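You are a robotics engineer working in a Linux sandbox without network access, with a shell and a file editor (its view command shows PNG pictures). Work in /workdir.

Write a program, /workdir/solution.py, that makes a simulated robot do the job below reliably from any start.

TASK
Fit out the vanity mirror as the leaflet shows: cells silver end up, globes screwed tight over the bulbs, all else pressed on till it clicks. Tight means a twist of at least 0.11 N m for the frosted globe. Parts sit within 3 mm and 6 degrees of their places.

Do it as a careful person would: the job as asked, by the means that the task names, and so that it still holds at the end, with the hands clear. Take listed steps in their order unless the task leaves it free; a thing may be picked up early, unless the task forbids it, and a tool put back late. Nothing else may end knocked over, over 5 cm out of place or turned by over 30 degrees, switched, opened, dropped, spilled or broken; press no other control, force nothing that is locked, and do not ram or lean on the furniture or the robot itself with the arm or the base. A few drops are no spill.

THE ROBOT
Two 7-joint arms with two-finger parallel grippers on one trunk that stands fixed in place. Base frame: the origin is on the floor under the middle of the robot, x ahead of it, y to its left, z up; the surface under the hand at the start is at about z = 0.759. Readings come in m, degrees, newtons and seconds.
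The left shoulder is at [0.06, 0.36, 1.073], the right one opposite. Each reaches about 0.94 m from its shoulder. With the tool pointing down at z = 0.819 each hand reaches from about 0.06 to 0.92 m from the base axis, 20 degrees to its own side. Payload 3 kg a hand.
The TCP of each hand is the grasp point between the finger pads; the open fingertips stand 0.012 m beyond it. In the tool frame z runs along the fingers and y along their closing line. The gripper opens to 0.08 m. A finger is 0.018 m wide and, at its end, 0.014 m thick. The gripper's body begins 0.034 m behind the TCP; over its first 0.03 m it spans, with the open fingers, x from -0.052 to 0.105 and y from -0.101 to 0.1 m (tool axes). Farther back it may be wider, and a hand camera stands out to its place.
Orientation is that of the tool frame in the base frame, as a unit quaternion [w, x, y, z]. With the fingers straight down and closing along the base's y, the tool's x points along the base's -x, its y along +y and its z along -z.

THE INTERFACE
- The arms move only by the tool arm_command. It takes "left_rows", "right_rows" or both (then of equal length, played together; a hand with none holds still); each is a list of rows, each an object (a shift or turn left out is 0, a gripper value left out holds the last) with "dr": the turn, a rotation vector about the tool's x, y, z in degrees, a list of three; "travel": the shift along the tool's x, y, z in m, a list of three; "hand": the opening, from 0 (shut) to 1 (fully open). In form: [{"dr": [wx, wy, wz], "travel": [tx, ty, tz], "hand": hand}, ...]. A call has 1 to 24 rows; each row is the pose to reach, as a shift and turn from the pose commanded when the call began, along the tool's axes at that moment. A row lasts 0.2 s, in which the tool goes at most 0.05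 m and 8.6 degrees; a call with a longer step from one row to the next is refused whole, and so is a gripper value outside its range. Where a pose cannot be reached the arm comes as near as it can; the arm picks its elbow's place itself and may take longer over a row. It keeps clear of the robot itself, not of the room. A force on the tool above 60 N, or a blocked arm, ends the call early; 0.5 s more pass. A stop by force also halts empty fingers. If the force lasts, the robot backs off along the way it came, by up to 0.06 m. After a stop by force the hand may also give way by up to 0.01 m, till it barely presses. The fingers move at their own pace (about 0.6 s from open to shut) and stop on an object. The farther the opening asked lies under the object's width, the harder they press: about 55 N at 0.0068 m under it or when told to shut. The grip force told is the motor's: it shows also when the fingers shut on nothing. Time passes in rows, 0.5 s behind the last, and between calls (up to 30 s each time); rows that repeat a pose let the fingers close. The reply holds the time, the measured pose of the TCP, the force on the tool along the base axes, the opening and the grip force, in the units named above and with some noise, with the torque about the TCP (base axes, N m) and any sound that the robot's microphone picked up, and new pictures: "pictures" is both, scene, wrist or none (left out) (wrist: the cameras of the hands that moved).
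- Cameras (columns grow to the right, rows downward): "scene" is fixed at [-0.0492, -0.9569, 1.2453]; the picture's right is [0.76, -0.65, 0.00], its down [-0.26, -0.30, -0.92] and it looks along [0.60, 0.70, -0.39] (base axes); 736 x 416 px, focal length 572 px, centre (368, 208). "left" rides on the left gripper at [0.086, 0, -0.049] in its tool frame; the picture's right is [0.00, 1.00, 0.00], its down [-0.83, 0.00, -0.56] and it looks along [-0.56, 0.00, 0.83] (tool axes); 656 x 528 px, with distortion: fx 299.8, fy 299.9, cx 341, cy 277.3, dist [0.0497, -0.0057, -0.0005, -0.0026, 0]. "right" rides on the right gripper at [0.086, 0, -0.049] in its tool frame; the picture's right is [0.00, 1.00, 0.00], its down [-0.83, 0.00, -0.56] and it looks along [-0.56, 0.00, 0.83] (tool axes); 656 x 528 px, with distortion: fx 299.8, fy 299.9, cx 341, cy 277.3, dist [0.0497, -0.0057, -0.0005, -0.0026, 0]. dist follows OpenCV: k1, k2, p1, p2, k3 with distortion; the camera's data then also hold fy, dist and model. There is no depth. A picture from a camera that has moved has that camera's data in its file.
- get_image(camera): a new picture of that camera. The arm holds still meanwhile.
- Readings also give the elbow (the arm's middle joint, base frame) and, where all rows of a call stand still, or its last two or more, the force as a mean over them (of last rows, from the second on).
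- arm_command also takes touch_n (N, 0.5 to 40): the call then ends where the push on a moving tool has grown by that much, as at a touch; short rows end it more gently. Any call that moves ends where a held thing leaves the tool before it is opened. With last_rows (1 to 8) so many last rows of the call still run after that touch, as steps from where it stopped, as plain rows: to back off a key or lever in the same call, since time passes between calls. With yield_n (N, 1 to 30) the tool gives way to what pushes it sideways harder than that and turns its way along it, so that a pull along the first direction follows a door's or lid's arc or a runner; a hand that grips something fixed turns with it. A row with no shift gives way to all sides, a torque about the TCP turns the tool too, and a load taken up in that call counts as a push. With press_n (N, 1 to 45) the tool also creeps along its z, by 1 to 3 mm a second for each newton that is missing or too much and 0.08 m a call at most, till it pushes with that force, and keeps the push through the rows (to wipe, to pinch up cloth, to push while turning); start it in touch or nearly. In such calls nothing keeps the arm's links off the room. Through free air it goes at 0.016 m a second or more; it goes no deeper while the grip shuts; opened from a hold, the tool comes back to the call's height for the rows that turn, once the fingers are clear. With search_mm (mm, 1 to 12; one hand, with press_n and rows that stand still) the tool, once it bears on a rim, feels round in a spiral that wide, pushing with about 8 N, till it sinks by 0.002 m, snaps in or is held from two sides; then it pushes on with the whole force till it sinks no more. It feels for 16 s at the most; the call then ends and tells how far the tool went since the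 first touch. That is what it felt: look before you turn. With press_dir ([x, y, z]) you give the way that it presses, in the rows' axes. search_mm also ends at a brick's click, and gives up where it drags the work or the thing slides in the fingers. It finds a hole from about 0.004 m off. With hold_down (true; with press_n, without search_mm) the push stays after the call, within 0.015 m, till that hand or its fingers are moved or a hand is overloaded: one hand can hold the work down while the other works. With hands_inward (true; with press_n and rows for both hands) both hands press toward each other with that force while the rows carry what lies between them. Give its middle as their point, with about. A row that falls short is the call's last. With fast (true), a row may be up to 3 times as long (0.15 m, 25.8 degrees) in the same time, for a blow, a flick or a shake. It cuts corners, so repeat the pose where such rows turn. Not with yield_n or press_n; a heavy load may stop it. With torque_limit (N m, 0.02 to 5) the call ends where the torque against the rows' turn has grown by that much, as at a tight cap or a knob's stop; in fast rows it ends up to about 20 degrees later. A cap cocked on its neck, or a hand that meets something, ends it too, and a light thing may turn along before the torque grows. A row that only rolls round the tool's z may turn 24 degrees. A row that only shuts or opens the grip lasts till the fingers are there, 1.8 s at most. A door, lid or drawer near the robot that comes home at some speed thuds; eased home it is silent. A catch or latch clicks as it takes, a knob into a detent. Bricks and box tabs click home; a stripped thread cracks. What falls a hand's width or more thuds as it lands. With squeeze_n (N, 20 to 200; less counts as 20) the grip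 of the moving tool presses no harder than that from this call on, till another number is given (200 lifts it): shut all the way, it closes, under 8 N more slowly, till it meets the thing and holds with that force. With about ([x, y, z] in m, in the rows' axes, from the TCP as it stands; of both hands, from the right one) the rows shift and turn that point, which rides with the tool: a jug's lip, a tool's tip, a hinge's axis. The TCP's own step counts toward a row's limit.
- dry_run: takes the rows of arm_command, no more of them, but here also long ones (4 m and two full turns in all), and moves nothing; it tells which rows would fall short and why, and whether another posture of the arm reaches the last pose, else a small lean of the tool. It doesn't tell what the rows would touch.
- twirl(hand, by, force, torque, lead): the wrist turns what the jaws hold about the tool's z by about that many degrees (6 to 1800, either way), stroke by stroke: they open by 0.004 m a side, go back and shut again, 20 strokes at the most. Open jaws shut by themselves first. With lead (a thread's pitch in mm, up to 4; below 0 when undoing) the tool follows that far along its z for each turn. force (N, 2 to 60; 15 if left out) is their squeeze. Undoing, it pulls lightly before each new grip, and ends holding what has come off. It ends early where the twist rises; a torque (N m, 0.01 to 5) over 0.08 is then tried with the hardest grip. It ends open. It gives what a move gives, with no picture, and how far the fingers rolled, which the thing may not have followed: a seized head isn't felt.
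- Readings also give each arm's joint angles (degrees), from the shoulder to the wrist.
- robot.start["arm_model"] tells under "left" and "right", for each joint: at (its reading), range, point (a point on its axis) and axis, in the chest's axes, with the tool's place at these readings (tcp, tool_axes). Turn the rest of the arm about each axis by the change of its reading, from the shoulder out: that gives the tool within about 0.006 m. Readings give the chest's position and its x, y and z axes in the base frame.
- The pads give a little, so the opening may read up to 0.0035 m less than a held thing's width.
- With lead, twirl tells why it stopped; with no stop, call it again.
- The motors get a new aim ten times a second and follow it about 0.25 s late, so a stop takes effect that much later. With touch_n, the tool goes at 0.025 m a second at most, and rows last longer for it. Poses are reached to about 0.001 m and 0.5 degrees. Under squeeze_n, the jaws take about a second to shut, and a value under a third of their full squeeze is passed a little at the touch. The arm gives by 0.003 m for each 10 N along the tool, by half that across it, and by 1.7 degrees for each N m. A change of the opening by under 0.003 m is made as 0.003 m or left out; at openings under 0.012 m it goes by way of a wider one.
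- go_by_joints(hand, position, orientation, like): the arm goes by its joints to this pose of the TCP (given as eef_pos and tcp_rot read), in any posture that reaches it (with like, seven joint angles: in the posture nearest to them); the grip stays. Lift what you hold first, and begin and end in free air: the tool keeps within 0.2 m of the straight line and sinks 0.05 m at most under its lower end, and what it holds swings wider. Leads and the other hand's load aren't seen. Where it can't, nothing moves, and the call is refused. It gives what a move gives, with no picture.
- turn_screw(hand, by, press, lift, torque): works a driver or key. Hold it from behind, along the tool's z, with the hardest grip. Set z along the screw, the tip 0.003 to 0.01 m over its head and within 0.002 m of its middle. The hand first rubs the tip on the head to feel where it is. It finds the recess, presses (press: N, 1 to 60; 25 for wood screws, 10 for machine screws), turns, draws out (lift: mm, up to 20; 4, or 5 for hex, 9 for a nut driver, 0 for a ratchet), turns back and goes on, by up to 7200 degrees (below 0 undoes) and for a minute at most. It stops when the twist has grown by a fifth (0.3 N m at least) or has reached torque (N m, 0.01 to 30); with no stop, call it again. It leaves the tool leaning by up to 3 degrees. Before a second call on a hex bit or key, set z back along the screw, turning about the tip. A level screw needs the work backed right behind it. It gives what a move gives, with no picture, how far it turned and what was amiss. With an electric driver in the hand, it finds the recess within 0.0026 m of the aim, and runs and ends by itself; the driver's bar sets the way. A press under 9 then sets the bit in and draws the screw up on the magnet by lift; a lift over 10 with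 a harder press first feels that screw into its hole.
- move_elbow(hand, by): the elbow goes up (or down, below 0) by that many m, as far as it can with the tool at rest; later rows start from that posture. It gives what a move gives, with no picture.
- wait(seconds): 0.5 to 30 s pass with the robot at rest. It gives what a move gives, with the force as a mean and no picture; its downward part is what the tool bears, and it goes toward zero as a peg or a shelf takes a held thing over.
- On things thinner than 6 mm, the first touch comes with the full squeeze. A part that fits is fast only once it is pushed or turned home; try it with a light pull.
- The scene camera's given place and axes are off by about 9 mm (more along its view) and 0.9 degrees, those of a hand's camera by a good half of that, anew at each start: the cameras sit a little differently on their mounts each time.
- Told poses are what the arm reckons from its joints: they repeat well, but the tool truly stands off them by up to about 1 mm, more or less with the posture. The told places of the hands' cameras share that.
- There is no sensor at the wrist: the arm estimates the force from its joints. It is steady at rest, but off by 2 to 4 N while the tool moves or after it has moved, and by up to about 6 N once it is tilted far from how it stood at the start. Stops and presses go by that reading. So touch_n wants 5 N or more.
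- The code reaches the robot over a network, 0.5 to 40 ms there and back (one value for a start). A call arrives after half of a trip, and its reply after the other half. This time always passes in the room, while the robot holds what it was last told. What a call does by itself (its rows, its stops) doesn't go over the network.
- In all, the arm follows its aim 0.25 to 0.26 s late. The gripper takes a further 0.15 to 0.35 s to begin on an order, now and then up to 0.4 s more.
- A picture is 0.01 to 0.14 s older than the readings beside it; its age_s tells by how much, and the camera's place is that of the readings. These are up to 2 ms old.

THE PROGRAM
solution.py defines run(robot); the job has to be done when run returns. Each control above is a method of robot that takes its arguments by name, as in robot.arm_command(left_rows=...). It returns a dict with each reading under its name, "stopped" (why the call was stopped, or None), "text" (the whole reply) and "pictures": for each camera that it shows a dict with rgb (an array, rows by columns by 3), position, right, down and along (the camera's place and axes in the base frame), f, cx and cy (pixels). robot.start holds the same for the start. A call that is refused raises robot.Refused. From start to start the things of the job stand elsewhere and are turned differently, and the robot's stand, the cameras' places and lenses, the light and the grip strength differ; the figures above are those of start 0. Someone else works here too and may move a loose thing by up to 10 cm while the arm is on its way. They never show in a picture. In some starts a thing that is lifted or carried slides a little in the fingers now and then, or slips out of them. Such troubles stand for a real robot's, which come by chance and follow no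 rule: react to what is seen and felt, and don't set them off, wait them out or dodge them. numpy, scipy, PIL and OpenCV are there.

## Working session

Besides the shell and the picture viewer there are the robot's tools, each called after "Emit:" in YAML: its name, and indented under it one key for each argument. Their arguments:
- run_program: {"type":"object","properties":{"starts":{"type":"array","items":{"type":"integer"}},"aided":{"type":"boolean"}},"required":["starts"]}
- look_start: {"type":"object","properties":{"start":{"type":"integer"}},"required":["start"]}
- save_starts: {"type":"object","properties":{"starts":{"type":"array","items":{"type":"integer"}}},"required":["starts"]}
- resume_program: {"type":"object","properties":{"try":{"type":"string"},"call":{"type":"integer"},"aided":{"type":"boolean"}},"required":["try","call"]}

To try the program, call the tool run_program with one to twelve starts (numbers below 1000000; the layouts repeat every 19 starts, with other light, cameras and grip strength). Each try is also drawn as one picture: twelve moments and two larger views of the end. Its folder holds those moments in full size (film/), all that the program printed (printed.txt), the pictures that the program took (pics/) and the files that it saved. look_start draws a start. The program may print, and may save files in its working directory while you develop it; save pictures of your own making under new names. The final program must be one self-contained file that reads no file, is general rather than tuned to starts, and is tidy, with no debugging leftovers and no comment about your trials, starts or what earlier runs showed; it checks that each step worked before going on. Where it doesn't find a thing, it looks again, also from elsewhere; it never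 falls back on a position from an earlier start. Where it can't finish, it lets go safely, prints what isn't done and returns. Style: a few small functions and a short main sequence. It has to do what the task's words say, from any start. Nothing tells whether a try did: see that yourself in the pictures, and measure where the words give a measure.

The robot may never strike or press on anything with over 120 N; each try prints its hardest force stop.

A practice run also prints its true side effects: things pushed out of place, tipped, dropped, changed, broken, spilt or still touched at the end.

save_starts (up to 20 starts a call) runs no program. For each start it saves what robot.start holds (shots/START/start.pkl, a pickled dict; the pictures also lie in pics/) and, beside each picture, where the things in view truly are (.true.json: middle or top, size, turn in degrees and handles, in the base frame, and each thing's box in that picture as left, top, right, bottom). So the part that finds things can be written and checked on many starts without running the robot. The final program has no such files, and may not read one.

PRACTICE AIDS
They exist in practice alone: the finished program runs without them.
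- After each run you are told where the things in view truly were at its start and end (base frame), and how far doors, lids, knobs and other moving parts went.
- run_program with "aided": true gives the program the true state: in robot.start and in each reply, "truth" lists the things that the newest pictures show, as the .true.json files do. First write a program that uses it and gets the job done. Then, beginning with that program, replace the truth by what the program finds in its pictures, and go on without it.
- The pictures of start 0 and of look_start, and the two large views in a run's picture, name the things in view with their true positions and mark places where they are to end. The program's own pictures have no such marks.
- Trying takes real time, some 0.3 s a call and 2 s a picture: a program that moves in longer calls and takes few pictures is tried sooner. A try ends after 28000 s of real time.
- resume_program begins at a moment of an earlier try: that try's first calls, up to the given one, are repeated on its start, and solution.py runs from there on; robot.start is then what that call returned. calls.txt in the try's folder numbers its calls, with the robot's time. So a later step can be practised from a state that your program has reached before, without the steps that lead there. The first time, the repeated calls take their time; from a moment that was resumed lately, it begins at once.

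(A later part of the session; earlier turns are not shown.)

```bash
cd /workdir && sed -n 421,860p solution.py
```

```text
        facing = (out * eye).sum(-1) > radius + 0.1 * np.abs(eye[..., 2] - level)
        yield radius * out + level * UP, np.cross(UP, out), facing | (face * (eye[..., 2] - level) > 0)


def ball_lines(kind, eye):
    """The ball's limb, and those lines of its neck that the ball does not hide."""
    sight = eye - kind.ball * UP
    way, sine = unit(sight), kind.radius / np.linalg.norm(sight, axis=-1, keepdims=True)
    across = unit(np.cross(way, [0.01, 0.02, 1.0]))
    angle = np.linspace(0, 2 * np.pi, 40, endpoint=False)[:, None]
    out = across * np.cos(angle) + np.cross(way, across) * np.sin(angle)
    limb = kind.radius * (way * sine + out * np.sqrt(1 - sine ** 2))
    yield limb + kind.ball * UP, np.cross(way, out), limb[..., 2] > -0.65 * kind.radius
    for points, along, visible in round_lines(kind, eye):
        ray = unit(eye - points)
        beside = np.linalg.norm(np.cross(kind.ball * UP - points, ray), axis=-1) > kind.radius + 0.5
        yield points, along, visible & (beside | (((kind.ball * UP - points) * ray).sum(-1) < 0))


def silhouette(kind, centres, axes, eye, thin=1):
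    """The outline of a part, or of many, as seen from a place, and which of its points show."""
    middle = kind.height / 2 * UP
    own_eye = ((eye - centres)[..., None, :] @ axes) / MM + middle
    lines, visible = [], []
    for points, along, shows in (ball_lines if kind.ball else box_lines if kind.length else round_lines)(kind, own_eye):
        shape = own_eye.shape[:-2] + points.shape[-2:]
        points, along = (np.broadcast_to(each, shape)[..., ::thin, :] for each in (points, along))
        lines.append(np.concatenate([centres[..., None, :] + (points - middle) @ axes.T * MM, along @ axes.T], -1))
        visible.append(np.broadcast_to(shows, shape[:-1])[..., ::thin])
    return np.concatenate(lines, -2), np.concatenate(visible, -1)


def refine(part, views, slack, reaches, basis=np.eye(3)):
    """Fits a part to pictures; slack bounds its shift (mm) and turn along the axes of basis."""
    def changed(numbers):
        turn = Rotation.from_rotvec(basis @ numbers[3:], degrees=True).as_matrix()
        return part.centre + basis @ numbers[:3] * MM, turn @ part.axes

    def model(numbers):
        return [(view, *silhouette(part.kind, *changed(numbers), view.eye)) for view in views]

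    numbers, merit = fit(model, np.zeros(6), slack, reaches)
    return Part(part.kind, *changed(numbers), merit)


def rests(kind):
    """The ways in which a part can rest: its axes at each turn, and how high its middle then lies."""
    standing = turned(np.arange(0, 180, 7.5 if kind.length else 180)), kind.height / 2
    return [standing] + [(turned(np.arange(0, 360, 10.0), 90), kind.radius)] * kind.lies


def coloured(views, points, tint):
    """Whether points have a colour in any of the pictures."""
    pixels = [view.project(points) for view in views]
    return sum(pick_pixels(view.tints[tint], there) * view.shows(there) for view, there in zip(views, pixels)) > 0.7


def edge_share(kind, views, centres, axes):
    """How well the outlines of parts at these places meet the pictures' edges."""
    total, count = 0.0, 0
    for view in views:
        outline, visible = silhouette(kind, centres, axes, view.eye, thin=2 + (kind is MIRROR) * 2)
        pixels, along = view.trace(outline)
        shown = visible & view.shows(pixels)
        agreement = np.nan_to_num((pick_pixels(view.edge_field, pixels) * doubled_angle(along)).sum(-1))
        total, count = total + (agreement * shown).sum(1), count + shown.sum(1)
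    return total / (count + 20)


def trials(kind, views, ground):
    """Scores a part on every point of the ground where its colours show, in every way it can rest."""
    for turns, lift in rests(kind):
        mark = (kind.spots[0][0] - kind.height / 2) * MM if kind.spots else 0.0
        marks = ground[::1 + (kind.radius > 12)] + (lift * MM + turns[0, 2, 2] * mark) * UP
        for _, tint in kind.spots[:1]:
            marks = marks[coloured(views, marks, tint)]
        for axes in turns[:len(turns) * bool(len(marks))]:
            centres = marks - axes[:, 2] * mark
            parts, scores = Part(kind, centres, axes), edge_share(kind, views, centres, axes)
            for along, tint in () if parts.upright else kind.spots[1:]:
                scores = scores * coloured(views, parts.at(along), tint)
            yield from (Part(kind, centres[i], axes, scores[i]) for i in np.flatnonzero(scores > 0.08))


def search(kind, views, strips, most):
    """The likeliest places of a part on some strips of ground, fitted to the nearest pictures."""
    scored = [part for ground in strips for part in trials(kind, nearest(views, ground.mean(0)), ground)]
    found = []
    for part in sorted(scored, key=lambda part: -part.merit)[:4000]:
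        if len(found) < most and all(np.linalg.norm(part.centre - other.centre) > kind.radius * MM for other in found):
            found.append(part)
    return [settle(part, nearest(views, part.centre), (4, 3, 2, 2)) for part in found
            if sum(view.shows(view.project(part.centre)) for view in nearest(views, part.centre)) > 1]


def settle(part, views, reaches):
    """Fits a part that rests on something level."""
    return refine(part, views, [2, 2, 1, 0, 0, 8 if part.kind.length or not part.upright else 0], reaches)


# ---------------------------------------------------------------- the table
# A tray's origin lies on the table under its middle, the leaflet's at its front left foot.

TRAY_HALF, TRAY_FLOOR = np.array([90, 125]) * MM, 5 * MM
BULB_RINGS = [(-62, y) for y in (-80, 0, 80)]
CELL_RINGS = [(52, 50), (52, -10)]
LEVEL = 125 * MM


def find_outline(views, outline, guess, span):
    """The pose of something that stands on the table, matched in each picture and fitted to all."""
    def model(pose):
        return [(view, moved(outline, pose), True) for view in views]

    poses = [match(view, outline, guess, span, np.arange(-20, 21, 2.0)) for view in views]
    fits = [fit(model, pose + [0, aside * MM, 0, 0], [0.003, 0.003, 0, 2], (6, 4, 3, 2))
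            for pose in poses for aside in (0, -12, 12, -24)]
    return max(fits, key=lambda result: result[1])[0]


def tray_outline():
    rim = rectangle(-89.5, 89.5, -124.5, 124.5, 10.3, 4)
    straight = (np.abs(rim[:, :2]) < TRAY_HALF - 15 * MM).any(1)
    return np.vstack([rim[straight]] + [circle([x, y, 13.5], 7.8) for x, y in BULB_RINGS])


def tray_solid(with_cells):
    lines = [rectangle(-90 + inset, 90 - inset, -125 + inset, 125 - inset, 10.5, 2) for inset in (0, 4)]
    lines += [circle([x, y, 13.5], 8) for x, y in BULB_RINGS]
    lines += [circle([x, y, 17.5], 10.8) for x, y in CELL_RINGS if with_cells]
    return np.vstack(lines)[:, :3]


def leaflet_outline():
    ends = [([20, 0, 2.5], [191, 0, 2.5]), ([191, 0, 2.5], [191, -80, 2.5]),
            ([3, 0, 7], [91.6, 0, 160]), ([-1.2, 0, 7], [-1.2, -100, 7])]
    return np.vstack([segment(*pair, 3) for pair in ends])


def leaflet_solid():
    """The leaflet, and the crowded ground behind it and along the back of the table."""
    face = [segment([-2, y, 0], [152, y, 267], 10)[:, :3] for y in (2, -20, -50, -90, -140, -200)]
    backs = [lattice([x], np.arange(*ys, 12), heights).reshape(-1, 3) * MM
             for x, ys, heights in ((295, (450, 1100), (40, 85)), (380, (-100, 1100), (100, 150)))]
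    return np.vstack([*face, *backs, rectangle(0, 191, -80, 0, 5, 3)[:, :3], block(210, 305, -150, -80, 30, 150)])


def frame_solid():
    rings = [circle([x, y, 0], 10)[:, :3] for x, y in SOCKETS] + [circle([*STUD, -5], 7)[:, :3]]
    return np.vstack([block(-96, 96, -154, 111, -33, -10), block(-81, 81, -193, -155, -33, 1),
                      block(-24, 24, -186, -162, 1, 7), *rings])


class Table:
    """What is known of the frame, the parts and all that stands about them."""

    def __init__(self, frame):
        self.frame, self.top = frame, frame[2] - FRAME_HEIGHT
        self.trays, self.leaflet, self.clutter = [], None, []
        self.loose, self.fitted, self.tried = [], [], []

    def spot(self, x, y):
        """The pose on the table's top at millimetres from the frame's origin."""
        return np.r_[placed(self.frame, [x * MM, y * MM, -FRAME_HEIGHT]), self.frame[3]]

    def floor(self, points):
        """The height of what a part would rest on at these points."""
        in_tray = np.any([(np.abs(local(tray, points)[..., :2]) < TRAY_HALF).all(-1) for tray in self.trays], 0)
        x, y, _ = np.moveaxis(local(self.frame, points) / MM, -1, 0)
        on_frame = (np.abs(x) < 95) & (y > -155) & (y < 110)
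        return np.where(on_frame, self.frame[2] - 10.5 * MM, self.top + TRAY_FLOOR * in_tray)

    def strips(self, xs, ys):
        """Points on the ground at millimetres from the frame's origin, in strips from right to left."""
        points = placed(self.frame, lattice(xs, ys, [0])[:, :, 0] * MM)
        points[..., 2] = self.floor(points)
        taken = np.linalg.norm(lattice(xs, ys)[:, :, None] - np.array([*SOCKETS, STUD, SHAFT, HOLDER]), axis=3).min(2) < 18
        return [points[:, first:first + 45][~taken[:, first:first + 45]] for first in range(0, len(ys), 45)]

    def find_surroundings(self, views):
        self.trays = [find_outline(nearest(views, guess), tray_outline(), guess, 80 * MM)
                      for guess in (self.spot(10, 260), self.spot(10, -350))]
        guess = self.spot(-100, -505)
        self.leaflet = find_outline(nearest(views, guess), leaflet_outline(), guess, 70 * MM)
        behind = self.strips(np.arange(140, 260, 2), np.arange(-480, -60, 2))
        self.clutter = [thing for kind in (JAR, POT) for thing in search(kind, views, behind, kind.count)]

    def find_parts(self, views):
        """Lists the loose parts: of each kind the likeliest ones that do not overlap, as many as are left."""
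        strips = self.strips(np.arange(-150, 160, 2), np.arange(-540, 500, 2))
        found = [part for kind in KINDS if self.missing(kind) for part in search(kind, views, strips, 3 * kind.count + 3)]
        self.loose = []
        for part in sorted(found, key=lambda part: -part.merit):
            room = len(self.of_kind(part.kind)) < self.missing(part.kind)
            if part.merit > 0.4 and room and not any(overlap(part, other) for other in self.loose + self.mounted()):
                self.loose.append(part)

    def find_again(self, part, views):
        """Searches for a part close round the spot where it was seen."""
        ground = part.centre + lattice(np.arange(-14, 15, 1.5), np.arange(-14, 15, 1.5), [0]).reshape(-1, 3) * MM
        ground[:, 2] = self.floor(part.centre)
        return max(search(part.kind, views, [ground], 3), key=lambda found: found.merit, default=None)

    def follow_frame(self, views):
        """Updates the frame's pose, which gives way to pushes, by its own edges and those of the parts on it."""
        uppermost = {place.spot: place for place in self.fitted if place.kind is not CELL}
        outline = frame_outline(uppermost)

        def model(pose):
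            parts = [place.seated(pose) for place in uppermost.values()]
            return ([(view, moved(outline, pose), True) for view in views]
                    + [(view, *silhouette(part.kind, part.centre, part.axes, view.eye)) for part in parts for view in views])

        guesses, fits = [self.frame], []
        for span, turn in ((12 * MM, 4), (110 * MM, 30)):
            guesses += [match(view, outline, self.frame, span, np.arange(-turn, turn + 1, 1.0)) for view in views]
            fits += [fit(model, guess, [0.002, 0.002, 0.0007, 1], (8, 6, 4, 3, 2, 2)) for guess in guesses[len(fits):]]
            pose, share = max(fits, key=lambda result: result[1])
            if share > 0.4:
                self.frame = pose
                return
        raise Trouble('the frame does not show')

    def off_leaflet(self, pose):
        """The pose, moved to the left as far as a hand needs to turn beside the leaflet."""
        lack = max(0.2 - local(self.leaflet, pose[:3])[1], 0)
        return np.r_[pose[:3] + lack * turned(self.leaflet[3])[:, 1], pose[3:]]

    def margin(self, point):
        """How far a point lies inside the clear part of the table."""
        x, y, _ = local(self.leaflet, point)
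        return min(x + 0.015, 0.22 - x, y - 0.01)

    def of_kind(self, kind):
        return [part for part in self.loose if part.kind is kind]

    def missing(self, kind):
        return kind.count - sum(place.kind is kind for place in self.fitted)

    def mounted(self):
        return [place.seated(self.frame) for place in self.fitted]

    def obstacles(self, without=()):
        """Points on all that a hand must keep off."""
        solids = [placed(self.frame, frame_solid()), placed(self.leaflet, leaflet_solid())]
        solids += [placed(tray, tray_solid(tray is self.trays[0])) for tray in self.trays]
        solids += [part.skin for part in self.loose + self.mounted() + self.clutter if part not in without]
        solids += [placed(np.r_[jar.at(0), self.leaflet[3]], block(-85, -45, -24, 24, 0, 32)) for jar in self.clutter[:1]]
        return np.vstack(solids)


def overlap(part, other):
    ends = [np.array([each.at(share * each.kind.height)[:2] for share in (0.15, 0.5, 0.85)]) for each in (part, other)]
    return np.linalg.norm(ends[0][:, None] - ends[1], axis=2).min() < 0.8 * (part.kind.radius + other.kind.radius) * MM


# ---------------------------------------------------------------- the arms

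FULL_OPENING = 0.08
CAMERA_PLACE, CAMERA_SIGHT = np.array([0.086, 0.0, -0.049]), np.array([-0.5624, 0.0, 0.8269])
UPPER_ARM, FOREARM, CROOK, STRETCH = 0.3266, 0.3928, 12.1, 0.708
WRIST_BEHIND, WRIST_ASIDE = 0.2069, 0.088
OVER_ALL, REST_JOINTS = 1.12, [-14, -60, 0, 159, 0, 82, -14]


def waypoints(start, end, step):
    """Poses along a straight line, the last one twice so that no corner is cut."""
    distance, angle = np.linalg.norm((end - start)[:3]), np.abs(end - start)[3:].sum()
    if distance < 1.5 * MM and angle < 1.2:
        return []
    count = int(max(distance / step, angle / min(8, 0.4 * step / MM))) + 1
    return [*np.linspace(start, end, count + 1)[1:], end]


class Arm:
    """One arm. A pose is the TCP's place followed by the three angles of its attitude."""

    def __init__(self, robot, side, readings):
        self.robot, self.side, self.readings = robot, side, readings
        self.sign = 1 if side == 'left' else -1
        self.shoulder = np.array([0.06, 0.36 * self.sign, 1.073])
        self.camera, self.partner, self.hold, self.clicks = Camera(), None, None, 0

    def read(self, name):
        return np.array(self.readings[f'{self.side}_{name}'], float)

    @property
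    def tcp(self):
        return self.read('eef_pos')

    @property
    def axes(self):
        return Rotation.from_quat(np.roll(self.read('tcp_rot'), -1)).as_matrix()

    @property
    def opening(self):
        return float(self.read('grip_width'))

    @property
    def pose(self):
        return self.unwound(np.r_[self.tcp, angles_of(self.axes)])

    def wrist_turn(self, poses):
        """How far the last joint stands off the middle of its range."""
        return wrapped(poses[..., 3] - heading(poses[..., :3] - self.shoulder) + 45 * self.sign)

    def unwound(self, pose):
        yaw = heading(pose[:3] - self.shoulder) - 45 * self.sign + self.wrist_turn(pose)
        return np.r_[pose[:3], yaw, pose[4:]]

    def forearm(self, poses):
        """Points along the forearm, from the wrist back, while the elbow is up."""
        along = attitude(poses[..., 3:])[..., 2]
        behind = poses[..., :3] - WRIST_BEHIND * along
        way = behind - self.shoulder
        for _ in range(4):
            line = behind - WRIST_ASIDE * unit(np.cross(np.cross(along, way), along)) - self.shoulder
            length = np.linalg.norm(line, axis=-1, keepdims=True)
            fold = np.arccos(np.minimum((length ** 2 + FOREARM ** 2 - UPPER_ARM ** 2) / (2 * FOREARM * length), 1))
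            slope = np.arcsin(line[..., 2:] / length) - fold - np.radians(CROOK)
            way = unit(line * [1, 1, 0]) * np.cos(slope) + UP * np.sin(slope)
        return [self.shoulder + line - way * back for back in (0, 0.06, 0.12)]

    def within_stretch(self, poses):
        return np.linalg.norm(self.forearm(poses)[0] - self.shoulder, axis=-1) < STRETCH

    def reaches(self, poses):
        """Whether the arm is long enough, and neither the forearm's roll nor the last joint is near its end."""
        aside = ((self.forearm(poses)[0] - poses[..., :3])[..., None, :] @ attitude(poses[..., 3:]))[..., 0, :]
        turn = self.wrist_turn(poses)
        roll = wrapped(heading(aside) + 45 * self.sign - turn)
        return self.within_stretch(poses) & (np.maximum(np.abs(turn), np.abs(turn + roll)) < 148) & (np.abs(roll) < 75)

    def command(self, rows, **options):
        reply = self.robot.arm_command(**{f'{self.side}_rows': rows}, **options)
        self.readings.update(reply)
        self.clicks += 'snap' in reply['text']
        return reply

    def follow(self, *poses, step=0.045, **options):
        """Goes through poses in straight lines; returns why it stopped early, if it did."""
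        path = [self.pose]
        for pose in map(self.unwound, poses):
            path += waypoints(path[-1], pose, step)
        for first in range(0, len(path) - 1, 24):
            origin, axes = path[first][:3], attitude(path[first][3:])
            rows = [{'travel': ((pose[:3] - origin) @ axes).tolist(),
                     'dr': Rotation.from_matrix(axes.T @ attitude(pose[3:])).as_rotvec(degrees=True).tolist()}
                    for pose in path[first + 1:first + 25]]
            stopped = self.command(rows, **options)['stopped']
            if stopped or np.linalg.norm(self.tcp - path[first + len(rows)][:3]) > 6 * MM:
                return stopped or 'it fell short'
        return None

    def move(self, *poses, gently=False):
        """Goes through free air; gently, it goes slowly and stops at a touch."""
        stopped = self.follow(*poses, step=5 * MM, touch_n=15) if gently else self.follow(*poses)
        if stopped:
            raise Trouble(f'the {self.side} arm was stopped: {stopped}')

    def feel(self, pose):
        """Creeps towards a pose until it touches something; returns how far short it ended."""
        stopped = self.follow(pose, step=1.5 * MM, touch_n=7)
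        if stopped and 'as much as was asked' not in stopped:
            raise Trouble(f'the {self.side} arm was stopped: {stopped}')
        return np.linalg.norm(self.tcp - pose[:3])

    def cross(self, pose, height):
        """Rises to a height, goes over the pose and sinks to it."""
        self.move(*(self.drawn_in(np.r_[each[:2], max(each[2], height), each[3:]]) for each in (self.pose, pose)), pose)

    def grip(self, opening, squeeze=200):
        self.command([{'hand': float(np.clip(opening / FULL_OPENING, 0, 1))}, {}], squeeze_n=squeeze)

    def twirl(self, by, torque):
        self.readings.update(self.robot.twirl(hand=self.side, by=by, force=15, lead=1.5 * by / abs(by), torque=torque))
        return self.readings['text']

    @property
    def rest(self):
        return np.array([0.3, 0.42 * self.sign, OVER_ALL, 0, 0, 0])

    @property
    def resting(self):
        return np.linalg.norm(self.tcp - self.rest[:3]) < 0.02

    @property
    def twisted(self):
        """Whether the elbow has wandered so far round that a joint may come to its end."""
        return abs(self.read('joint angles')[2]) > 50

    def swing_to(self, position):
        """Goes by the joints to a place high over the table, with the tool down and the elbow up."""
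        try:
            self.readings.update(self.robot.go_by_joints(hand=self.side, position=position.tolist(),
                                                         orientation=[0, 0, 1, 0], like=REST_JOINTS))
        except self.robot.Refused as refusal:
            raise Trouble(f'the {self.side} arm cannot change its posture: {refusal}') from refusal

    def go_to_rest(self):
        self.cross(self.rest, OVER_ALL)
        if np.abs(self.read('joint angles') - REST_JOINTS).max() > 15:
            self.swing_to(self.rest[:3])

    def look(self):
        picture = self.robot.get_image(camera=self.side)['pictures'][self.side]
        return View(self.camera, picture, self.tcp, self.axes, self.opening)

    def drawn_in(self, pose):
        """The pose, drawn towards the robot as far as the arm's length demands."""
        pose = pose.copy()
        while not self.within_stretch(pose) and pose[0] > 0.2:
            pose[0] -= 5 * MM
        return pose

    def tour(self, frame, stations, turn):
        """Takes a picture from each station, turned about its spot, or from as near to it as the arm comes."""
        views = []
        for spot, distance, angles in stations:
            angles = np.add(angles, [frame[3] + turn, 0, 0])
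            sight = attitude(angles) @ (CAMERA_PLACE + distance * CAMERA_SIGHT)
            pose = self.drawn_in(np.r_[placed(frame, np.array(spot) * MM) - sight, angles])
            with contextlib.suppress(Trouble):
                self.cross(pose, min(self.tcp[2], pose[2]) if views else max(self.tcp[2], pose[2]))
            views.append(self.look())
        return views


# ---------------------------------------------------------------- looking about
# A station of a camera is a spot (mm, by the frame), the distance to it and the tool's attitude.

CALIBRATION = {
    'left': [((0, -30, 0), 0.26, (0, 25, 0)), ((0, -30, 0), 0.22, (-75, 10, 0)), ((0, -30, 0), 0.20, (0, -5, 0)),
             ((0, -30, 0), 0.22, (70, 10, 0)), ((0, -60, 0), 0.24, (0, 20, 20))],
    'right': [((0, -90, 0), 0.25, (80, 5, 0)), ((0, -110, 0), 0.23, (130, 10, 0)), ((0, -100, 0), 0.25, (180, 20, 0)),
              ((0, -110, 0), 0.22, (30, 5, 0))]}
SURVEY = {
    'left': [((40, 170, -33), 0.28, (0, 15, 0)), ((40, 360, -33), 0.28, (0, 15, 0)), ((50, 350, -33), 0.28, (180, 22, 0)),
             ((50, 170, -33), 0.28, (180, 22, 0)), ((50, -20, -33), 0.28, (180, 22, 0))],
    'right': [((40, -220, -33), 0.28, (0, 15, 0)), ((40, -340, -33), 0.29, (0, 15, 0)),
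```

```bash
cd /workdir && sed -n 861,1240p solution.py
```

```text
              ((50, -340, -33), 0.29, (180, 22, 0)), ((50, -210, -33), 0.28, (180, 22, 0))]}
TOUR_TURNS = (0, 15, -15)


def sight_frame(arm):
    """Looks over the table, from one side after another, until the frame shows."""
    for x, y in ((0.52, 0.2), (0.45, 0.05), (0.6, 0.35), (0.62, 0.05), (0.45, 0.35)):
        arm.move(np.array([x, y, 1.08, 0, 20, 0]))
        pose, share = find_frame(arm.look(), np.array([x + 0.08, y, 0.793, 0]), 0.18, 24)
        if share > 0.5:
            return pose[:4]
    raise Trouble('the frame does not show')


def map_table(arms, turn):
    """Calibrates both cameras on the frame, and finds all that is on the table."""
    arms[1].go_to_rest()
    frame, views = sight_frame(arms[0]), []
    for arm in arms:
        pictures = arm.tour(frame, CALIBRATION[arm.side][:2], turn)
        arm.grip(FULL_OPENING / 2)
        pictures += arm.tour(frame, CALIBRATION[arm.side][2:], turn)
        arm.grip(FULL_OPENING)
        pose = calibrate(pictures, frame)
        frame = pose if arm is arms[0] else frame
        views += arm.tour(frame, SURVEY[arm.side], turn)
        arm.go_to_rest()
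    table = Table(frame)
    table.find_surroundings(views)
    table.find_parts(views)
    return table


def get_bearings(arms):
    for turn in TOUR_TURNS:
        try:
            return map_table(arms, turn)
        except Trouble as trouble:
            print(trouble)
    raise Trouble('the table could not be made out')


def look_again(arms, table, turn):
    """Finds the frame, its surroundings and the loose parts anew."""
    views = []
    for arm in arms:
        arm.grip(FULL_OPENING)
        views += arm.tour(table.frame, SURVEY[arm.side], turn)
        arm.go_to_rest()
    table.follow_frame(nearest(views, table.frame, 3))
    table.find_surroundings(views)
    table.find_parts(views)


# ---------------------------------------------------------------- grasps
# A grasp is a row of nine numbers: a pose, the width gripped (mm), the spare opening (mm) and a cost.

TIP, PAD = 12.3, 8.8
ROOMS, ROOM_WORTHS = (-1.5, 0.8, 2, 6), (-8, 1.8, 4.5, 5.5)
TILTS = (-15, 0, 15, 30, 42)
SPARES = ((12, 0.0), (7, 0.2), (4, 0.4), (2.5, 0.6))


def tip_drop(tilt):
    """How far the fingertips' lowest corner lies under the TCP."""
    return (TIP * np.cos(np.radians(tilt)) + PAD * np.abs(np.sin(np.radians(tilt)))) * MM


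def grasp_rows(sites, yaws, tilts, lifts, width):
    """Every mix of the choices; all but the yaws come with their costs. A site is where the tips come down to."""
    return np.array([[*site + (tip_drop(tilt) + lift * MM) * UP, yaw, tilt, 0, width, spare, a + abs(tilt) / 25 + b + c]
                     for (site, a), yaw, tilt, (lift, b), (spare, c)
                     in itertools.product(sites, yaws, tilts, lifts, SPARES)])


def standing_grasps(part, tilts=(0,)):
    kind, sites, lifts = part.kind, [(part.at(part.kind.hold), 0)], ((0, 0), (3.5, 0.7))
    if not kind.length:
        return grasp_rows(sites, np.arange(0, 360, 10), tilts, lifts, 2 * kind.radius)
    yaws = heading(part.axes[:, 0]) + np.array([0, 180])
    return np.vstack([grasp_rows(sites, yaws, tilts, lifts, 2 * kind.radius),
                      grasp_rows([(sites[0][0], 1)], yaws + 90, tilts, lifts, kind.length)])


def giving_grasps(part):
    """Grasps across a lying part near its foot, which leave its top free for the other hand."""
    sites = [(part.at(along) - part.kind.radius * MM * UP, abs(along - 5) / 4) for along in (3.5, 5, 6.5)]
    return grasp_rows(sites, [heading(part.axes[:, 2])], [0], ((1.5, 0), (3, 0.8)), 2 * part.kind.radius)


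def moving_grasps(part):
    """All grasps by which a part can be carried to another spot; a lying one may be taken askew or by its ends."""
    if part.upright:
        return standing_grasps(part, TILTS)
    rows = []
    for askew in range(-75, 91, 15):
        yaw, column = heading(part.axes[:, 2]) + askew, abs(askew) // 15
        x, y, _ = ((part.skin - part.centre) @ turned(yaw) / MM).T
        lifts = ((1.5, 0), (3, 0.5), (4.5, 2.5 if column in (4, 5) else 1.5), (6.5, 3 if column == 6 else 5))
        for share in (-1, -0.5, 0, 0.5, 1):
            shift = share * (12, 9, 7, 1.5, 3, 4.5, 6)[column]
            between = y[np.abs(x - shift) < PAD + 1]
            site = part.centre + turned(yaw) @ [shift, (between.min() + between.max()) / 2, -part.kind.radius] * MM
            cost = (0, 1, 2.5, 3.5, 4, 3.2, 1)[column] + share ** 2
            rows.append(grasp_rows([(site, cost)], [yaw, yaw + 180], TILTS, lifts, np.ptp(between)))
    return np.vstack(rows)


def dragging_grasps(part):
    """Poses in which the gap between the fingertips rides on top of a lying part."""
    yaws, lifts = heading(part.axes[:, 2]) + np.array([0, 180]), [(part.kind.radius - 0.5, 0)]
    rows = np.vstack([grasp_rows([(part.centre, abs(askew) / 20)], yaws + askew, range(-15, 41, 5), lifts, 0)
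                      for askew in range(-30, 31, 10)])
    return rows[rows[:, 7] == 7]


def outside(*overhangs):
    """The distance to a box from how far a point lies beyond each of its sides; below zero inside."""
    return np.sqrt(sum(np.maximum(each, 0) ** 2 for each in overhangs)) + np.minimum(np.maximum.reduce(overhangs), 0)


def room(arm, grasps, obstacles):
    """How many millimetres the hand has to spare as it comes along its axis and shuts."""
    reach = np.linalg.norm((obstacles - grasps[:, :3].mean(0))[:, :2], axis=1) - np.ptp(grasps[:, :2], axis=0).max()
    rise = obstacles[:, 2] - grasps[:, 2].min()
    near, high = obstacles[(reach < 0.07) & (rise > -0.025)], obstacles[(reach < 0.14 + rise) & (rise > -0.003)]
    tall, rooms = obstacles[rise > 0.1], []
    for batch in np.array_split(grasps, len(grasps) // 100 + 1):
        tcp, axes, half, spare = batch[:, None, :3], attitude(batch[:, 3:6]), batch[:, 6:7] / 2, batch[:, 7:8] / 2
        x, y, z = np.moveaxis((near - tcp) @ axes / MM, 2, 0)
        back = np.clip((TIP - z) / 34, 0, 1)
        fingers = outside(np.abs(x) - 9 - 2 * back, np.abs(y) - half - spare - 14 - 12.5 * back, 2 * (z - TIP + 0.6))
        x, y, z = np.moveaxis((high - tcp) @ axes / MM, 2, 0)
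        body = np.minimum(outside(np.abs(x) - np.clip(14 - z / 5, 21, 45), np.abs(y) - 101, z + 34),
                          outside(np.abs(x - 26.5) - 78.5, np.abs(y) - 24, z + 41))
        forearm = np.hstack([np.linalg.norm(tall - points[:, None], axis=2) / MM - radius
                             for points, radius in zip(arm.forearm(batch[:, :6]), (80, 62, 62))])
        gaps = np.hstack([fingers, (body - 2) / 1.5, forearm / 5, spare])
        rooms.append(gaps.min(1))
    return np.concatenate(rooms)


def shifted(pose, shift):
    return np.r_[pose[:3] + shift, pose[3:]]


def backed(poses, distance):
    """The poses drawn back along the tool's axis."""
    shift = attitude(poses[..., 3:6])[..., 2] * np.asarray(distance)[..., None]
    return np.concatenate([poses[..., :3] - shift, poses[..., 3:6]], -1)


def raised(poses, height):
    """The poses drawn back along the tool's axis up to a height."""
    return backed(poses, np.maximum(height - poses[..., 2], 0) / -attitude(poses[..., 3:6])[..., 2, 2])


def ranked(arm, grasps, table, without=()):
    """Those grasps that the arm reaches and has room for, best first; the last number is now their worth."""
    grasps = grasps[arm.reaches(grasps[:, :6]) & arm.reaches(raised(grasps, table.top + LEVEL))]
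    if not len(grasps):
        return grasps
    rooms = room(arm, grasps, table.obstacles(without))
    worth = np.interp(rooms, ROOMS, ROOM_WORTHS) - grasps[:, 8] - (arm.wrist_turn(grasps) / 150) ** 2
    for tried in table.tried:
        alike = np.abs(wrapped(grasps[:, 3] - tried[3], 180)) < 20
        worth -= 2.5 * alike * (np.linalg.norm(grasps[:, :3] - tried[:3], axis=1) < 5 * MM)
    order = np.argsort(-worth)
    return np.c_[grasps[:, :8], worth][order][rooms[order] > ROOMS[0]]


# ---------------------------------------------------------------- handling

@dataclass
class Hold:
    """A held part in the tool's axes, and the grasp that it was taken with, measured from the floor under it."""
    part: Part
    grasp: np.ndarray
    width: float

    @property
    def rested(self):
        """The part, turned as it will be when it is set down."""
        return Part(self.part.kind, self.part.centre, attitude(self.grasp[3:6]) @ self.part.axes)


def travel(arm, table, pose):
    """Draws the hand up along its axis and takes it, pointing down, to the same height over the pose."""
    start, end = raised(arm.pose, table.top + LEVEL), raised(pose, table.top + LEVEL)
    first, last = (arm.drawn_in(table.off_leaflet(each) * [1, 1, 1, 1, 0, 0]) for each in (start, end))
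    arm.move(start)
    arm.move(first, gently=not arm.resting)
    arm.move(last)
    arm.move(end, gently=end[2] < OVER_ALL)


def park(arm, table):
    if not arm.resting:
        travel(arm, table, arm.rest)
        arm.go_to_rest()


def in_hand(arm, part):
    return Part(part.kind, (part.centre - arm.tcp) @ arm.axes, arm.axes.T @ part.axes)


def carried(arm):
    part = arm.hold.part
    return Part(part.kind, arm.tcp + arm.axes @ part.centre, arm.axes @ part.axes)


def shut_on(arm, part, grasp, floor, squeeze):
    """Shuts the fingers, which centre the part and turn it square to them."""
    arm.grip(0, squeeze)
    width, least = arm.opening / MM, min(grasp[6], 2 * part.kind.radius) - 5.5
    if not least < width < grasp[6] + 2.5:
        arm.grip((grasp[6] + grasp[7]) * MM)
        raise Trouble(f'the fingers did not shut on the {part.kind.name}')
    held = in_hand(arm, part)
    axis = held.axes[:, 0 if part.kind.length else 2]
    square = np.round(axis * [0, 1, 0]) if abs(axis[1]) > 0.7 else axis * [1, 0, 1]
    held.centre[1], held.axes = 0.0, Rotation.align_vectors(square, axis)[0].as_matrix() @ held.axes
    arm.hold = Hold(held, np.r_[0, 0, arm.tcp[2] - floor, grasp[3:]], width)


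def check_hold(arm):
    if arm.opening / MM < arm.hold.width - 4 and arm.opening < 8 * MM:
        name, arm.hold = arm.hold.part.kind.name, None
        raise Trouble(f'the {name} slipped out of the fingers')


def come_down_on(arm, table, part, grasp):
    """Takes the open hand to a part, as a closer look shows it. Returns that part; None if it lies otherwise."""
    park(arm.partner, table)
    if arm.twisted:
        park(arm, table)
    arm.grip((grasp[6] + grasp[7]) * MM)
    table.tried.append(grasp[:6])
    travel(arm, table, grasp[:6])
    views = [arm.look()]
    arm.move(backed(grasp, 0.045), gently=True)
    seen = table.find_again(part, views + [arm.look()])
    if seen is None or seen.merit < 0.35:
        raise Trouble(f'the {part.kind.name} is not where it was seen')
    axis = 0 if part.kind.length else 2
    shift, turn = seen.centre - part.centre, wrapped(heading(seen.axes[:, axis]) - heading(part.axes[:, axis]))
    turn = wrapped(turn, 180) if part.kind.length else turn * (not part.upright)
    table.loose[table.loose.index(part)] = seen
    if np.linalg.norm(shift) > 3 * MM or abs(turn) > 10 or seen.upright != part.upright:
        table.tried.pop()
        return None
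    pose = np.r_[seen.centre + turned(turn) @ (grasp[:3] - part.centre), grasp[3] + turn, grasp[4:6]]
    arm.move(backed(pose, 0.034), gently=True)
    short = arm.feel(pose)
    if short > 3 * MM:
        raise Trouble(f'the hand met something on its way to the {part.kind.name}')
    return seen


def lift(arm, table, part, grasp, squeeze):
    shut_on(arm, part, grasp, table.floor(part.centre), squeeze)
    table.loose.remove(part)
    arm.move(shifted(arm.pose, 0.014 * UP))
    check_hold(arm)
    table.tried.pop()


def let_go(arm, table, spare):
    """Opens the fingers by some millimetres and draws the hand up."""
    arm.grip((arm.hold.grasp[6] + spare) * MM)
    arm.hold = None
    arm.move(raised(arm.pose, table.top + LEVEL))


def ready_grasps(part):
    """The grasps from which a part can go on to its place."""
    return standing_grasps(part) if part.upright else giving_grasps(part)


def free_spots(table, radius):
    """Spots on the trays' floors and on the frame's glass, with how many millimetres are free round a part there."""
    spots = [placed(tray, lattice(np.arange(-70, 71, 7), np.arange(-105, 106, 7), [0]).reshape(-1, 3) * MM)
             for tray in table.trays]
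    spots = np.vstack([*spots, placed(table.frame, lattice(np.arange(-30, 31, 10), [-50, -35, -20], [0]).reshape(-1, 3) * MM)])
    spots[:, 2], obstacles = table.floor(spots), table.obstacles()
    free = [np.linalg.norm((obstacles[obstacles[:, 2] > spot[2] + 4 * MM] - spot)[:, :2], axis=1).min() for spot in spots]
    return spots, np.array(free) / MM - radius


def plan_put_down(arm, table, taker, keep_off=None):
    """The pose in which to set the held part down, so that the taker has a good grasp on it there."""
    part, grasp = arm.hold.part, arm.hold.grasp
    spots, free = free_spots(table, np.linalg.norm((carried(arm).skin - carried(arm).centre)[:, :2], axis=1).max() / MM)
    worth = np.minimum(free, 20) / 5 - 2.5 * (spots[:, 2] > table.top + 0.01) - 2 * np.linalg.norm(spots - arm.tcp, axis=1)
    worth -= 8 * ~taker.within_stretch(np.c_[spots + 0.1 * UP, 0 * spots]) + 4 * ~arm.within_stretch(np.c_[spots, 0 * spots])
    usable = (free > 4) & (keep_off is None or np.linalg.norm(spots - keep_off, axis=1) > 0.13)
    angles, plans = np.array([[yaw, grasp[4], 0] for yaw in range(0, 360, 20)]), []
    while usable.any() and sum(plan[0] > 5 for plan in plans) < 20 and len(plans) < 200:
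        spot = spots[usable][worth[usable].argmax()]
        merit, usable = worth[usable].max(), usable & (np.linalg.norm(spots - spot, axis=1) > 0.015)
        tcps = spot + grasp[2] * UP - attitude(angles) @ part.centre * [1, 1, 0]
        for row in ranked(arm, np.c_[tcps, angles, np.tile([grasp[6], max(grasp[7], 8), 0], (len(angles), 1))], table):
            there = Part(part.kind, row[:3] + attitude(row[3:6]) @ part.centre, attitude(row[3:6]) @ part.axes, 1.0)
            after = ranked(taker, ready_grasps(there), table)[:, 8].max(initial=-10)
            plans.append((row[8] + after + merit, row, there))
    if not plans:
        raise Trouble(f'there is no free spot for the {part.kind.name}')
    return max(plans, key=lambda plan: plan[0])[1:]


def put_down(arm, table, taker, keep_off=None):
    row, there = plan_put_down(arm, table, taker, keep_off)
    over = shifted(row[:6], 0.02 * UP)
    travel(arm, table, over)
    arm.move(over, gently=True)
    check_hold(arm)
    if arm.feel(row[:6]) > 9 * MM:
        table.tried.append(row[:6])
        raise Trouble(f'the {there.kind.name} met something on its way down')
    table.loose.append(there)
    let_go(arm, table, row[7])


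def hand_over(giver, table):
    """One hand holds a part up aslant by its foot, and the other takes it along its axis."""
    taker, kind = giver.partner, giver.hold.part.kind
    travel(giver, table, np.r_[table.spot(-10, -150)[:3] + 0.14 * UP, 90, -45, 0])
    check_hold(giver)
    part, views = carried(giver), []
    grasp = np.r_[part.at(kind.hold + TIP), -90, -45, 0, 2 * kind.radius, 12, 0]
    taker.grip(0.03)
    for turn in (40, -40, 0):
        axes = attitude(grasp[3:6]) @ turned(turn)
        pose = np.r_[backed(grasp, 0.05)[:3], angles_of(axes)]
        taker.move(*[backed(grasp, 0.15)][len(views):], pose)
        views.append(taker.look())
    part = refine(part, views, [3, 3, 3, 3, 3, 0], (10, 7, 4, 3, 2, 2), part.axes)
    if part.merit < 0.35:
        raise Trouble(f'the {kind.name} does not show in the other hand')
    lean = Rotation.align_vectors(-part.axes[:, 2], taker.axes[:, 2])[0].as_matrix()
    grasp[:6] = np.r_[part.at(kind.hold + TIP), angles_of(lean @ taker.axes)]
    taker.move(backed(grasp, 0.02))
    if taker.feel(grasp[:6]) > 2 * MM:
        raise Trouble('the hands met')
    shut_on(taker, part, np.r_[grasp[:4], 0, 0, grasp[6:]], taker.tcp[2] - (kind.hold + TIP) * MM, 200)
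    giver.grip(0.03)
    giver.hold = None
    giver.move(backed(giver.pose, 0.06))
    park(giver, table)
    check_hold(taker)


def drag(arm, table, part, grasp, judge):
    """Presses lightly on a lying part that no grasp fits, and draws it to the spot that the judge likes best."""
    obstacles, plans = table.obstacles([part]), []
    fence = obstacles[obstacles[:, 2] > part.centre[2] - 2 * MM]
    spine = np.array([part.at(along) for along in np.linspace(5, part.kind.height - 5, 5)])

    def gap(shift):
        return np.linalg.norm((fence - (spine + shift)[:, None])[..., :2], axis=2).min() / MM - part.kind.radius

    def free(shift):
        hand = ranked(arm, shifted(np.r_[arm.pose, grasp[6:]], shift + MM * UP)[None], table, [part])
        inside = table.margin(part.centre + shift) > min(table.margin(part.centre), 0) - MM
        return len(hand) and inside and gap(shift) > min(gap(0), 2) - 0.7

    for way in turned(heading(part.axes[:, 2]) + np.arange(0, 360, 22.5))[:, :, 0]:
        for shift in list(itertools.takewhile(free, np.arange(5, 35, 5)[:, None] * way * MM))[::-3]:
            worth = judge(Part(part.kind, part.centre + 0.8 * shift, part.axes, 1.0))
            plans.append((worth + min(gap(shift), 20) / 20 + 10 * np.linalg.norm(shift), shift))
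    if not plans:
        raise Trouble(f'the {part.kind.name} is hemmed in')
    shift, start = max(plans, key=lambda plan: plan[0])[1], shifted(arm.pose, -3 * MM * UP)
    arm.follow(start, shifted(start, shift), shifted(start, shift + 8 * MM * UP), step=3 * MM)
    park(arm, table)


# ---------------------------------------------------------------- fitting

@dataclass(frozen=True)
```

```bash
cd /workdir && sed -n 1241,1600p solution.py
```

```text
class Place:
    """Where a part belongs, with the heights of its foot by the frame."""
    kind: Kind
    spot: tuple
    entry: float  # where it can first strike something
    inside: float  # under this it is past every rim
    foot: float  # where it ends

    def seated(self, frame):
        return Part(self.kind, placed(frame, np.r_[self.spot, self.foot + self.kind.height / 2] * MM), turned(frame[3]))


PLACES = ([Place(CELL, spot, 7, 2, -29) for spot in CELL_HOLES]
          + [Place(COVER, HOLDER, 21, 4.5, 0.5), Place(MIRROR, STUD, -5, -7, -10), Place(KNOB, SHAFT, 1, -3.5, -9)]
          + [Place(BULB, spot, 1, -4, -9.5) for spot in SOCKETS]
          + [Place(GLOBE, spot, 22, -2.6, -7.3) for spot in SOCKETS])
SPIRAL = [(0, 0)] + [(1.2, angle) for angle in (180, 0, 120, 300, 240, 60)] + [(2.4, angle) for angle in range(0, 360, 40)]
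PUSH_IN_GRIP, PUSH_ON_TOP = 20, 50
SNUG, TIGHT, STROKE = 0.08, 0.23, 80


def fitting_pose(arm, table, place, yaw, foot):
    """The pose that stands the held part upright over its place, with its foot at a height."""
    part, axes = arm.hold.part, attitude([yaw, 0, 0])
    axes = Rotation.align_vectors(UP, axes @ part.axes[:, 2])[0].as_matrix() @ axes
    if part.kind.length:
        axes = turned(wrapped(table.frame[3] - heading(axes @ part.axes[:, 0]), 180)) @ axes
    return np.r_[placed(table.frame, np.r_[place.spot, foot] * MM) - axes @ part.at(0), angles_of(axes)]


def foot_height(arm, table):
    return (carried(arm).at(0)[2] - table.frame[2]) / MM


def choose_yaw(arm, table, place):
    """The turn of the hand that leaves it most room at the place, and for a globe through a whole stroke."""
    poses = np.array([fitting_pose(arm, table, place, yaw, place.foot) for yaw in range(0, 360, 10)])
    rows = np.c_[poses, np.tile([arm.hold.grasp[6], 14, 0], (len(poses), 1))]
    others = table.obstacles()
    others = others[np.linalg.norm((others - place.seated(table.frame).centre)[:, :2], axis=1) > (arm.hold.grasp[6] / 2 + 1) * MM]
    inward = np.cos(np.radians(poses[:, 3] - heading(table.spot(0, -40)[:3] - poses[:, :3])))
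    worth = np.minimum(room(arm, rows, others), 5) - 99 * ~arm.reaches(poses)
    if place.kind is GLOBE:
        worth = ndimage.minimum_filter1d(worth, STROKE // 10 + 3, mode='wrap')
    worth = np.roll(worth + 0.5 * inward - 2 * (arm.wrist_turn(poses) / 150) ** 2, STROKE // 20 * (place.kind is GLOBE))
    return poses[worth.argmax(), 3]


def look_in_hand(arm, view):
    """Updates the hold by a picture, where the part has slid in the fingers."""
    check_hold(arm)
    part = carried(arm)
    guesses = [Part(part.kind, part.centre - slide * MM * UP, part.axes) for slide in (0, 3, 6, 9)]
    seen = max((refine(guess, [view], [1, 0.2, 2, 0.5, 3, 0], (8, 5, 3, 2, 2), arm.axes) for guess in guesses),
               key=lambda seen: seen.merit)
    if seen.merit < 0.35:
        raise Trouble(f'the {part.kind.name} does not show in the fingers')
    if np.linalg.norm(seen.centre - part.centre) > 1.7 * MM or seen.axes[:, 2] @ part.axes[:, 2] < np.cos(np.radians(3)):
        arm.hold.part = in_hand(arm, seen)


def aim(arm, table, place):
    """Brings the held part over its place, by two looks at the frame; returns the hand's turn."""
    yaw = choose_yaw(arm, table, place)
    travel(arm, table, fitting_pose(arm, table, place, yaw, place.entry))
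    views = [arm.look()]
    table.follow_frame(views)
    look_in_hand(arm, views[0])
    arm.move(fitting_pose(arm, table, place, yaw, max(place.entry + 12, 30)))
    views.append(arm.look())
    table.follow_frame(views)
    look_in_hand(arm, views[1])
    return yaw


def lower(arm, table, place, yaw):
    """Lowers the held part into its place; where it lands on a rim, it tries beside. Returns the idle force."""
    height = place.entry
    for radius, angle in SPIRAL:
        aside = turned(yaw + angle)[:, 0] * radius * MM
        arm.move(shifted(fitting_pose(arm, table, place, yaw, height + 3), aside))
        idle = arm.read('contact_force')
        arm.feel(shifted(fitting_pose(arm, table, place, yaw, place.foot - 3), aside))
        height = foot_height(arm, table)
        if height < place.inside:
            return idle
        arm.move(backed(arm.pose, 7.5 * MM))
    raise Trouble(f'the {place.kind.name} does not go into its place')


def press(arm, idle, hardest, clicks):
    """Pushes down step by step, giving way to the sides, until there is a new click; then eases off."""
    aimed, stopped = arm.tcp, None
    for _ in range(40):
        push = arm.read('contact_force') - idle
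        if arm.clicks > clicks or stopped or push[2] > hardest:
            break
        step = (push * [0.12, 0.12, 0] - 1.5 * UP) * MM
        stopped, aimed = arm.command([{'travel': (step @ arm.axes).tolist()}])['stopped'], aimed + step
    if not stopped:
        arm.command([{'travel': ((arm.tcp - aimed) @ arm.axes).tolist()}])


def tighten(arm):
    """Turns on with the hardest grip, pressing so that the frame stays put, till two more tries gain nothing."""
    gains = []
    for _ in range(6):
        arm.grip(0)
        before = arm.pose[3]
        if not arm.command([{'dr': [0, 0, angle]} for angle in range(18)], torque_limit=TIGHT, press_n=15)['stopped']:
            arm.command([{}] * 10, press_n=1)
        gains.append(before - arm.pose[3])
        arm.grip((arm.hold.grasp[6] + 8) * MM)
        if len(gains) > 2 and sum(gains[-2:]) < 5:
            return True
    return False


def screw(arm):
    """Turns a globe, stroke by stroke, until it is tight; one that binds at once is taken off again."""
    start = arm.pose
    for stroke in range(16):
        snug = 'rose to the torque' in arm.twirl(STROKE, SNUG)
        back = shifted(start, -0.3 * MM * min(stroke + 1, 6) * UP)
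        if snug and stroke < 2:
            arm.move(back - [0, 0, 0, STROKE, 0, 0])
            arm.twirl(-3 * STROKE, 2 * TIGHT)
            raise Trouble('the globe binds on its thread')
        arm.move(back)
        if snug and tighten(arm):
            return
        arm.move(back)
    raise Trouble('the globe does not get tight')


def sits(arm, table, place):
    """Whether a picture from one of three sides shows a part all the way down in its place."""
    for turn in (0, 50, 50):
        arm.move(arm.pose - [0, 0, 0, turn * np.sign(arm.wrist_turn(arm.pose) + 25), 0, 0])
        views = [arm.look()]
        table.follow_frame(views)
        seated = place.seated(table.frame)
        seen = refine(seated, views, [0.4, 0.4, 3, 0, 0, 0], (8, 5, 3, 2, 2))
        if seen.merit > 0.3 and np.linalg.norm(seen.centre - seated.centre) < 3 * MM:
            return True
    return False


def press_on_top(arm, table, place):
    """Pushes a part home with the shut fingertips, harder than their grip would hold it."""
    top = np.r_[place.seated(table.frame).at(place.kind.height + TIP), arm.pose[3], 0, 0]
    arm.grip(0)
    arm.move(backed(top, 0.025))
    idle = arm.read('contact_force')
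    if arm.feel(backed(top, -4 * MM)) > 2 * MM:
        press(arm, idle, PUSH_ON_TOP, arm.clicks)
    arm.move(raised(arm.pose, table.top + LEVEL))


def pull_lightly(arm, table, hold, pose):
    """Takes hold of a part in its place again, and tries whether it is fast."""
    arm.grip((hold.grasp[6] + 14) * MM)
    arm.move(backed(pose, 0.05))
    arm.feel(pose)
    arm.grip(0)
    arm.hold = hold
    if arm.feel(backed(arm.pose, 0.012)) < 4 * MM:
        raise Trouble(f'the {hold.part.kind.name} did not go home')
    let_go(arm, table, 14)


def fit_part(arm, table, place):
    """Puts the held part in its place, makes it fast, lets go and checks it."""
    def home():
        return (arm.clicks > clicks or place.kind in (CELL, GLOBE)) and sits(arm, table, place)

    clicks = arm.clicks
    idle = lower(arm, table, place, aim(arm, table, place))
    if place.kind is GLOBE:
        screw(arm)
    else:
        press(arm, idle, PUSH_IN_GRIP, clicks)
    hold, pose = arm.hold, arm.pose
    let_go(arm, table, 14)
    if not home():
        if place.kind is not GLOBE:
            press_on_top(arm, table, place)
        if not home():
            pull_lightly(arm, table, hold, pose)
    table.fitted.append(place)


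# ---------------------------------------------------------------- the job

ATTEMPTS = 10


@dataclass
class Move:
    """A way to take hold of a part, and what for: to 'fit' it, to 'carry' it to a better spot or to 'drag' it free."""
    worth: float
    purpose: str
    arm: Arm
    part: Part
    grasp: np.ndarray
    keep_off: np.ndarray = None


def taker_of(arms, part):
    return arms[0] if part.upright else arms[1]


def best(moves):
    return max(filter(None, moves), key=lambda move: move.worth, default=None)


def best_move(arms, table, part, without=()):
    """The best way to take hold of a part, supposing that some others were gone."""
    move, doubt = None, 20 * max(0.55 - part.merit, 0)
    ways = [('fit', 3, ready_grasps, [taker_of(arms, part)]), ('carry', 0, moving_grasps, arms),
            ('drag', -7.5, dragging_grasps, [] if part.upright else arms)]
    for purpose, bonus, grasps, hands in ways:
        if move is None or move.worth < 5 + bonus - doubt:
            move = best([move] + [Move(grasp[8] + bonus - doubt, purpose, arm, part, grasp)
                                  for arm in hands for grasp in ranked(arm, grasps(part), table, [part, *without])[:1]])
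    return move


def next_move(arms, table, kind):
    """The best move on a part of a kind, or on a neighbour that is in its way."""
    parts = table.of_kind(kind)
    move = best(best_move(arms, table, part) for part in parts)
    for part, other in itertools.product(parts, table.loose):
        if (move is None or move.worth < 1.5) and 0 < np.linalg.norm(other.centre - part.centre) < 0.1:
            first, then = best_move(arms, table, other), best_move(arms, table, part, [other])
            if first and then and first.purpose != 'drag':
                worth = min(first.worth, then.worth) - 2
                move = best([move, Move(worth, 'carry', first.arm, other, first.grasp, part.centre)])
    if move is None:
        raise Trouble(f'no {kind.name} can be taken' if parts else f'no {kind.name} shows')
    return move


def fetch(arms, table, kind):
    """Gets a part of a kind into the left hand, top first."""
    for _ in range(10):
        move = next_move(arms, table, kind)
        arm, part = move.arm, come_down_on(move.arm, table, move.part, move.grasp)
        if part and move.purpose == 'drag':
            drag(arm, table, part, move.grasp, lambda there: getattr(best_move(arms, table, there, [part]), 'worth', -20))
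            look_again(arms, table, 0)
        elif part and move.purpose == 'carry':
            lift(arm, table, part, move.grasp, 200 if part.upright else 20)
            put_down(arm, table, taker_of(arms, part), move.keep_off)
        elif part:
            lift(arm, table, part, move.grasp, 200)
            return hand_over(arm, table) if arm is arms[1] else None
    raise Trouble(f'no {kind.name} comes to hand')


def clear_hands(arms, table):
    """Draws the hands back, sets down what they hold and takes them out of the way."""
    for arm, attempt in itertools.product(sorted(arms, key=lambda arm: arm.hold is not None), range(4)):
        try:
            if arm.tcp[2] < table.top + 0.2:
                arm.follow(backed(arm.pose, 0.06), step=0.01)
            if attempt > 1 and not arm.resting:
                arm.swing_to(arm.drawn_in(np.r_[table.spot(0, 100 * arm.sign - 120)[:2], OVER_ALL, 0, 0, 0])[:3])
            if arm.hold:
                check_hold(arm)
                put_down(arm, table, taker_of(arms, arm.hold.rested))
            park(arm, table)
        except Trouble as trouble:
            print(trouble)


def fit_next(arms, table):
    """Fits the next part of the leaflet's order; after a trouble it looks at everything again and tries anew."""
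    place = PLACES[len(table.fitted)]
    for attempt in range(ATTEMPTS):
        try:
            if attempt:
                look_again(arms, table, TOUR_TURNS[attempt % 3 - 1])
            fetch(arms, table, place.kind)
            return fit_part(arms[0], table, place)
        except Trouble as trouble:
            print(trouble)
            clear_hands(arms, table)
    raise Trouble(f'a {place.kind.name} could not be fitted')


def make_arms(robot):
    readings = dict(robot.start)
    left, right = Arm(robot, 'left', readings), Arm(robot, 'right', readings)
    left.partner, right.partner = right, left
    return left, right


def run(robot):
    arms, done = make_arms(robot), 0
    try:
        table = get_bearings(arms)
        for done in range(len(PLACES)):
            fit_next(arms, table)
        clear_hands(arms, table)
        print('the mirror is fitted out')
    except Trouble as trouble:
        print(f'{trouble}; not fitted:', ', '.join(place.kind.name for place in PLACES[done:]))
```

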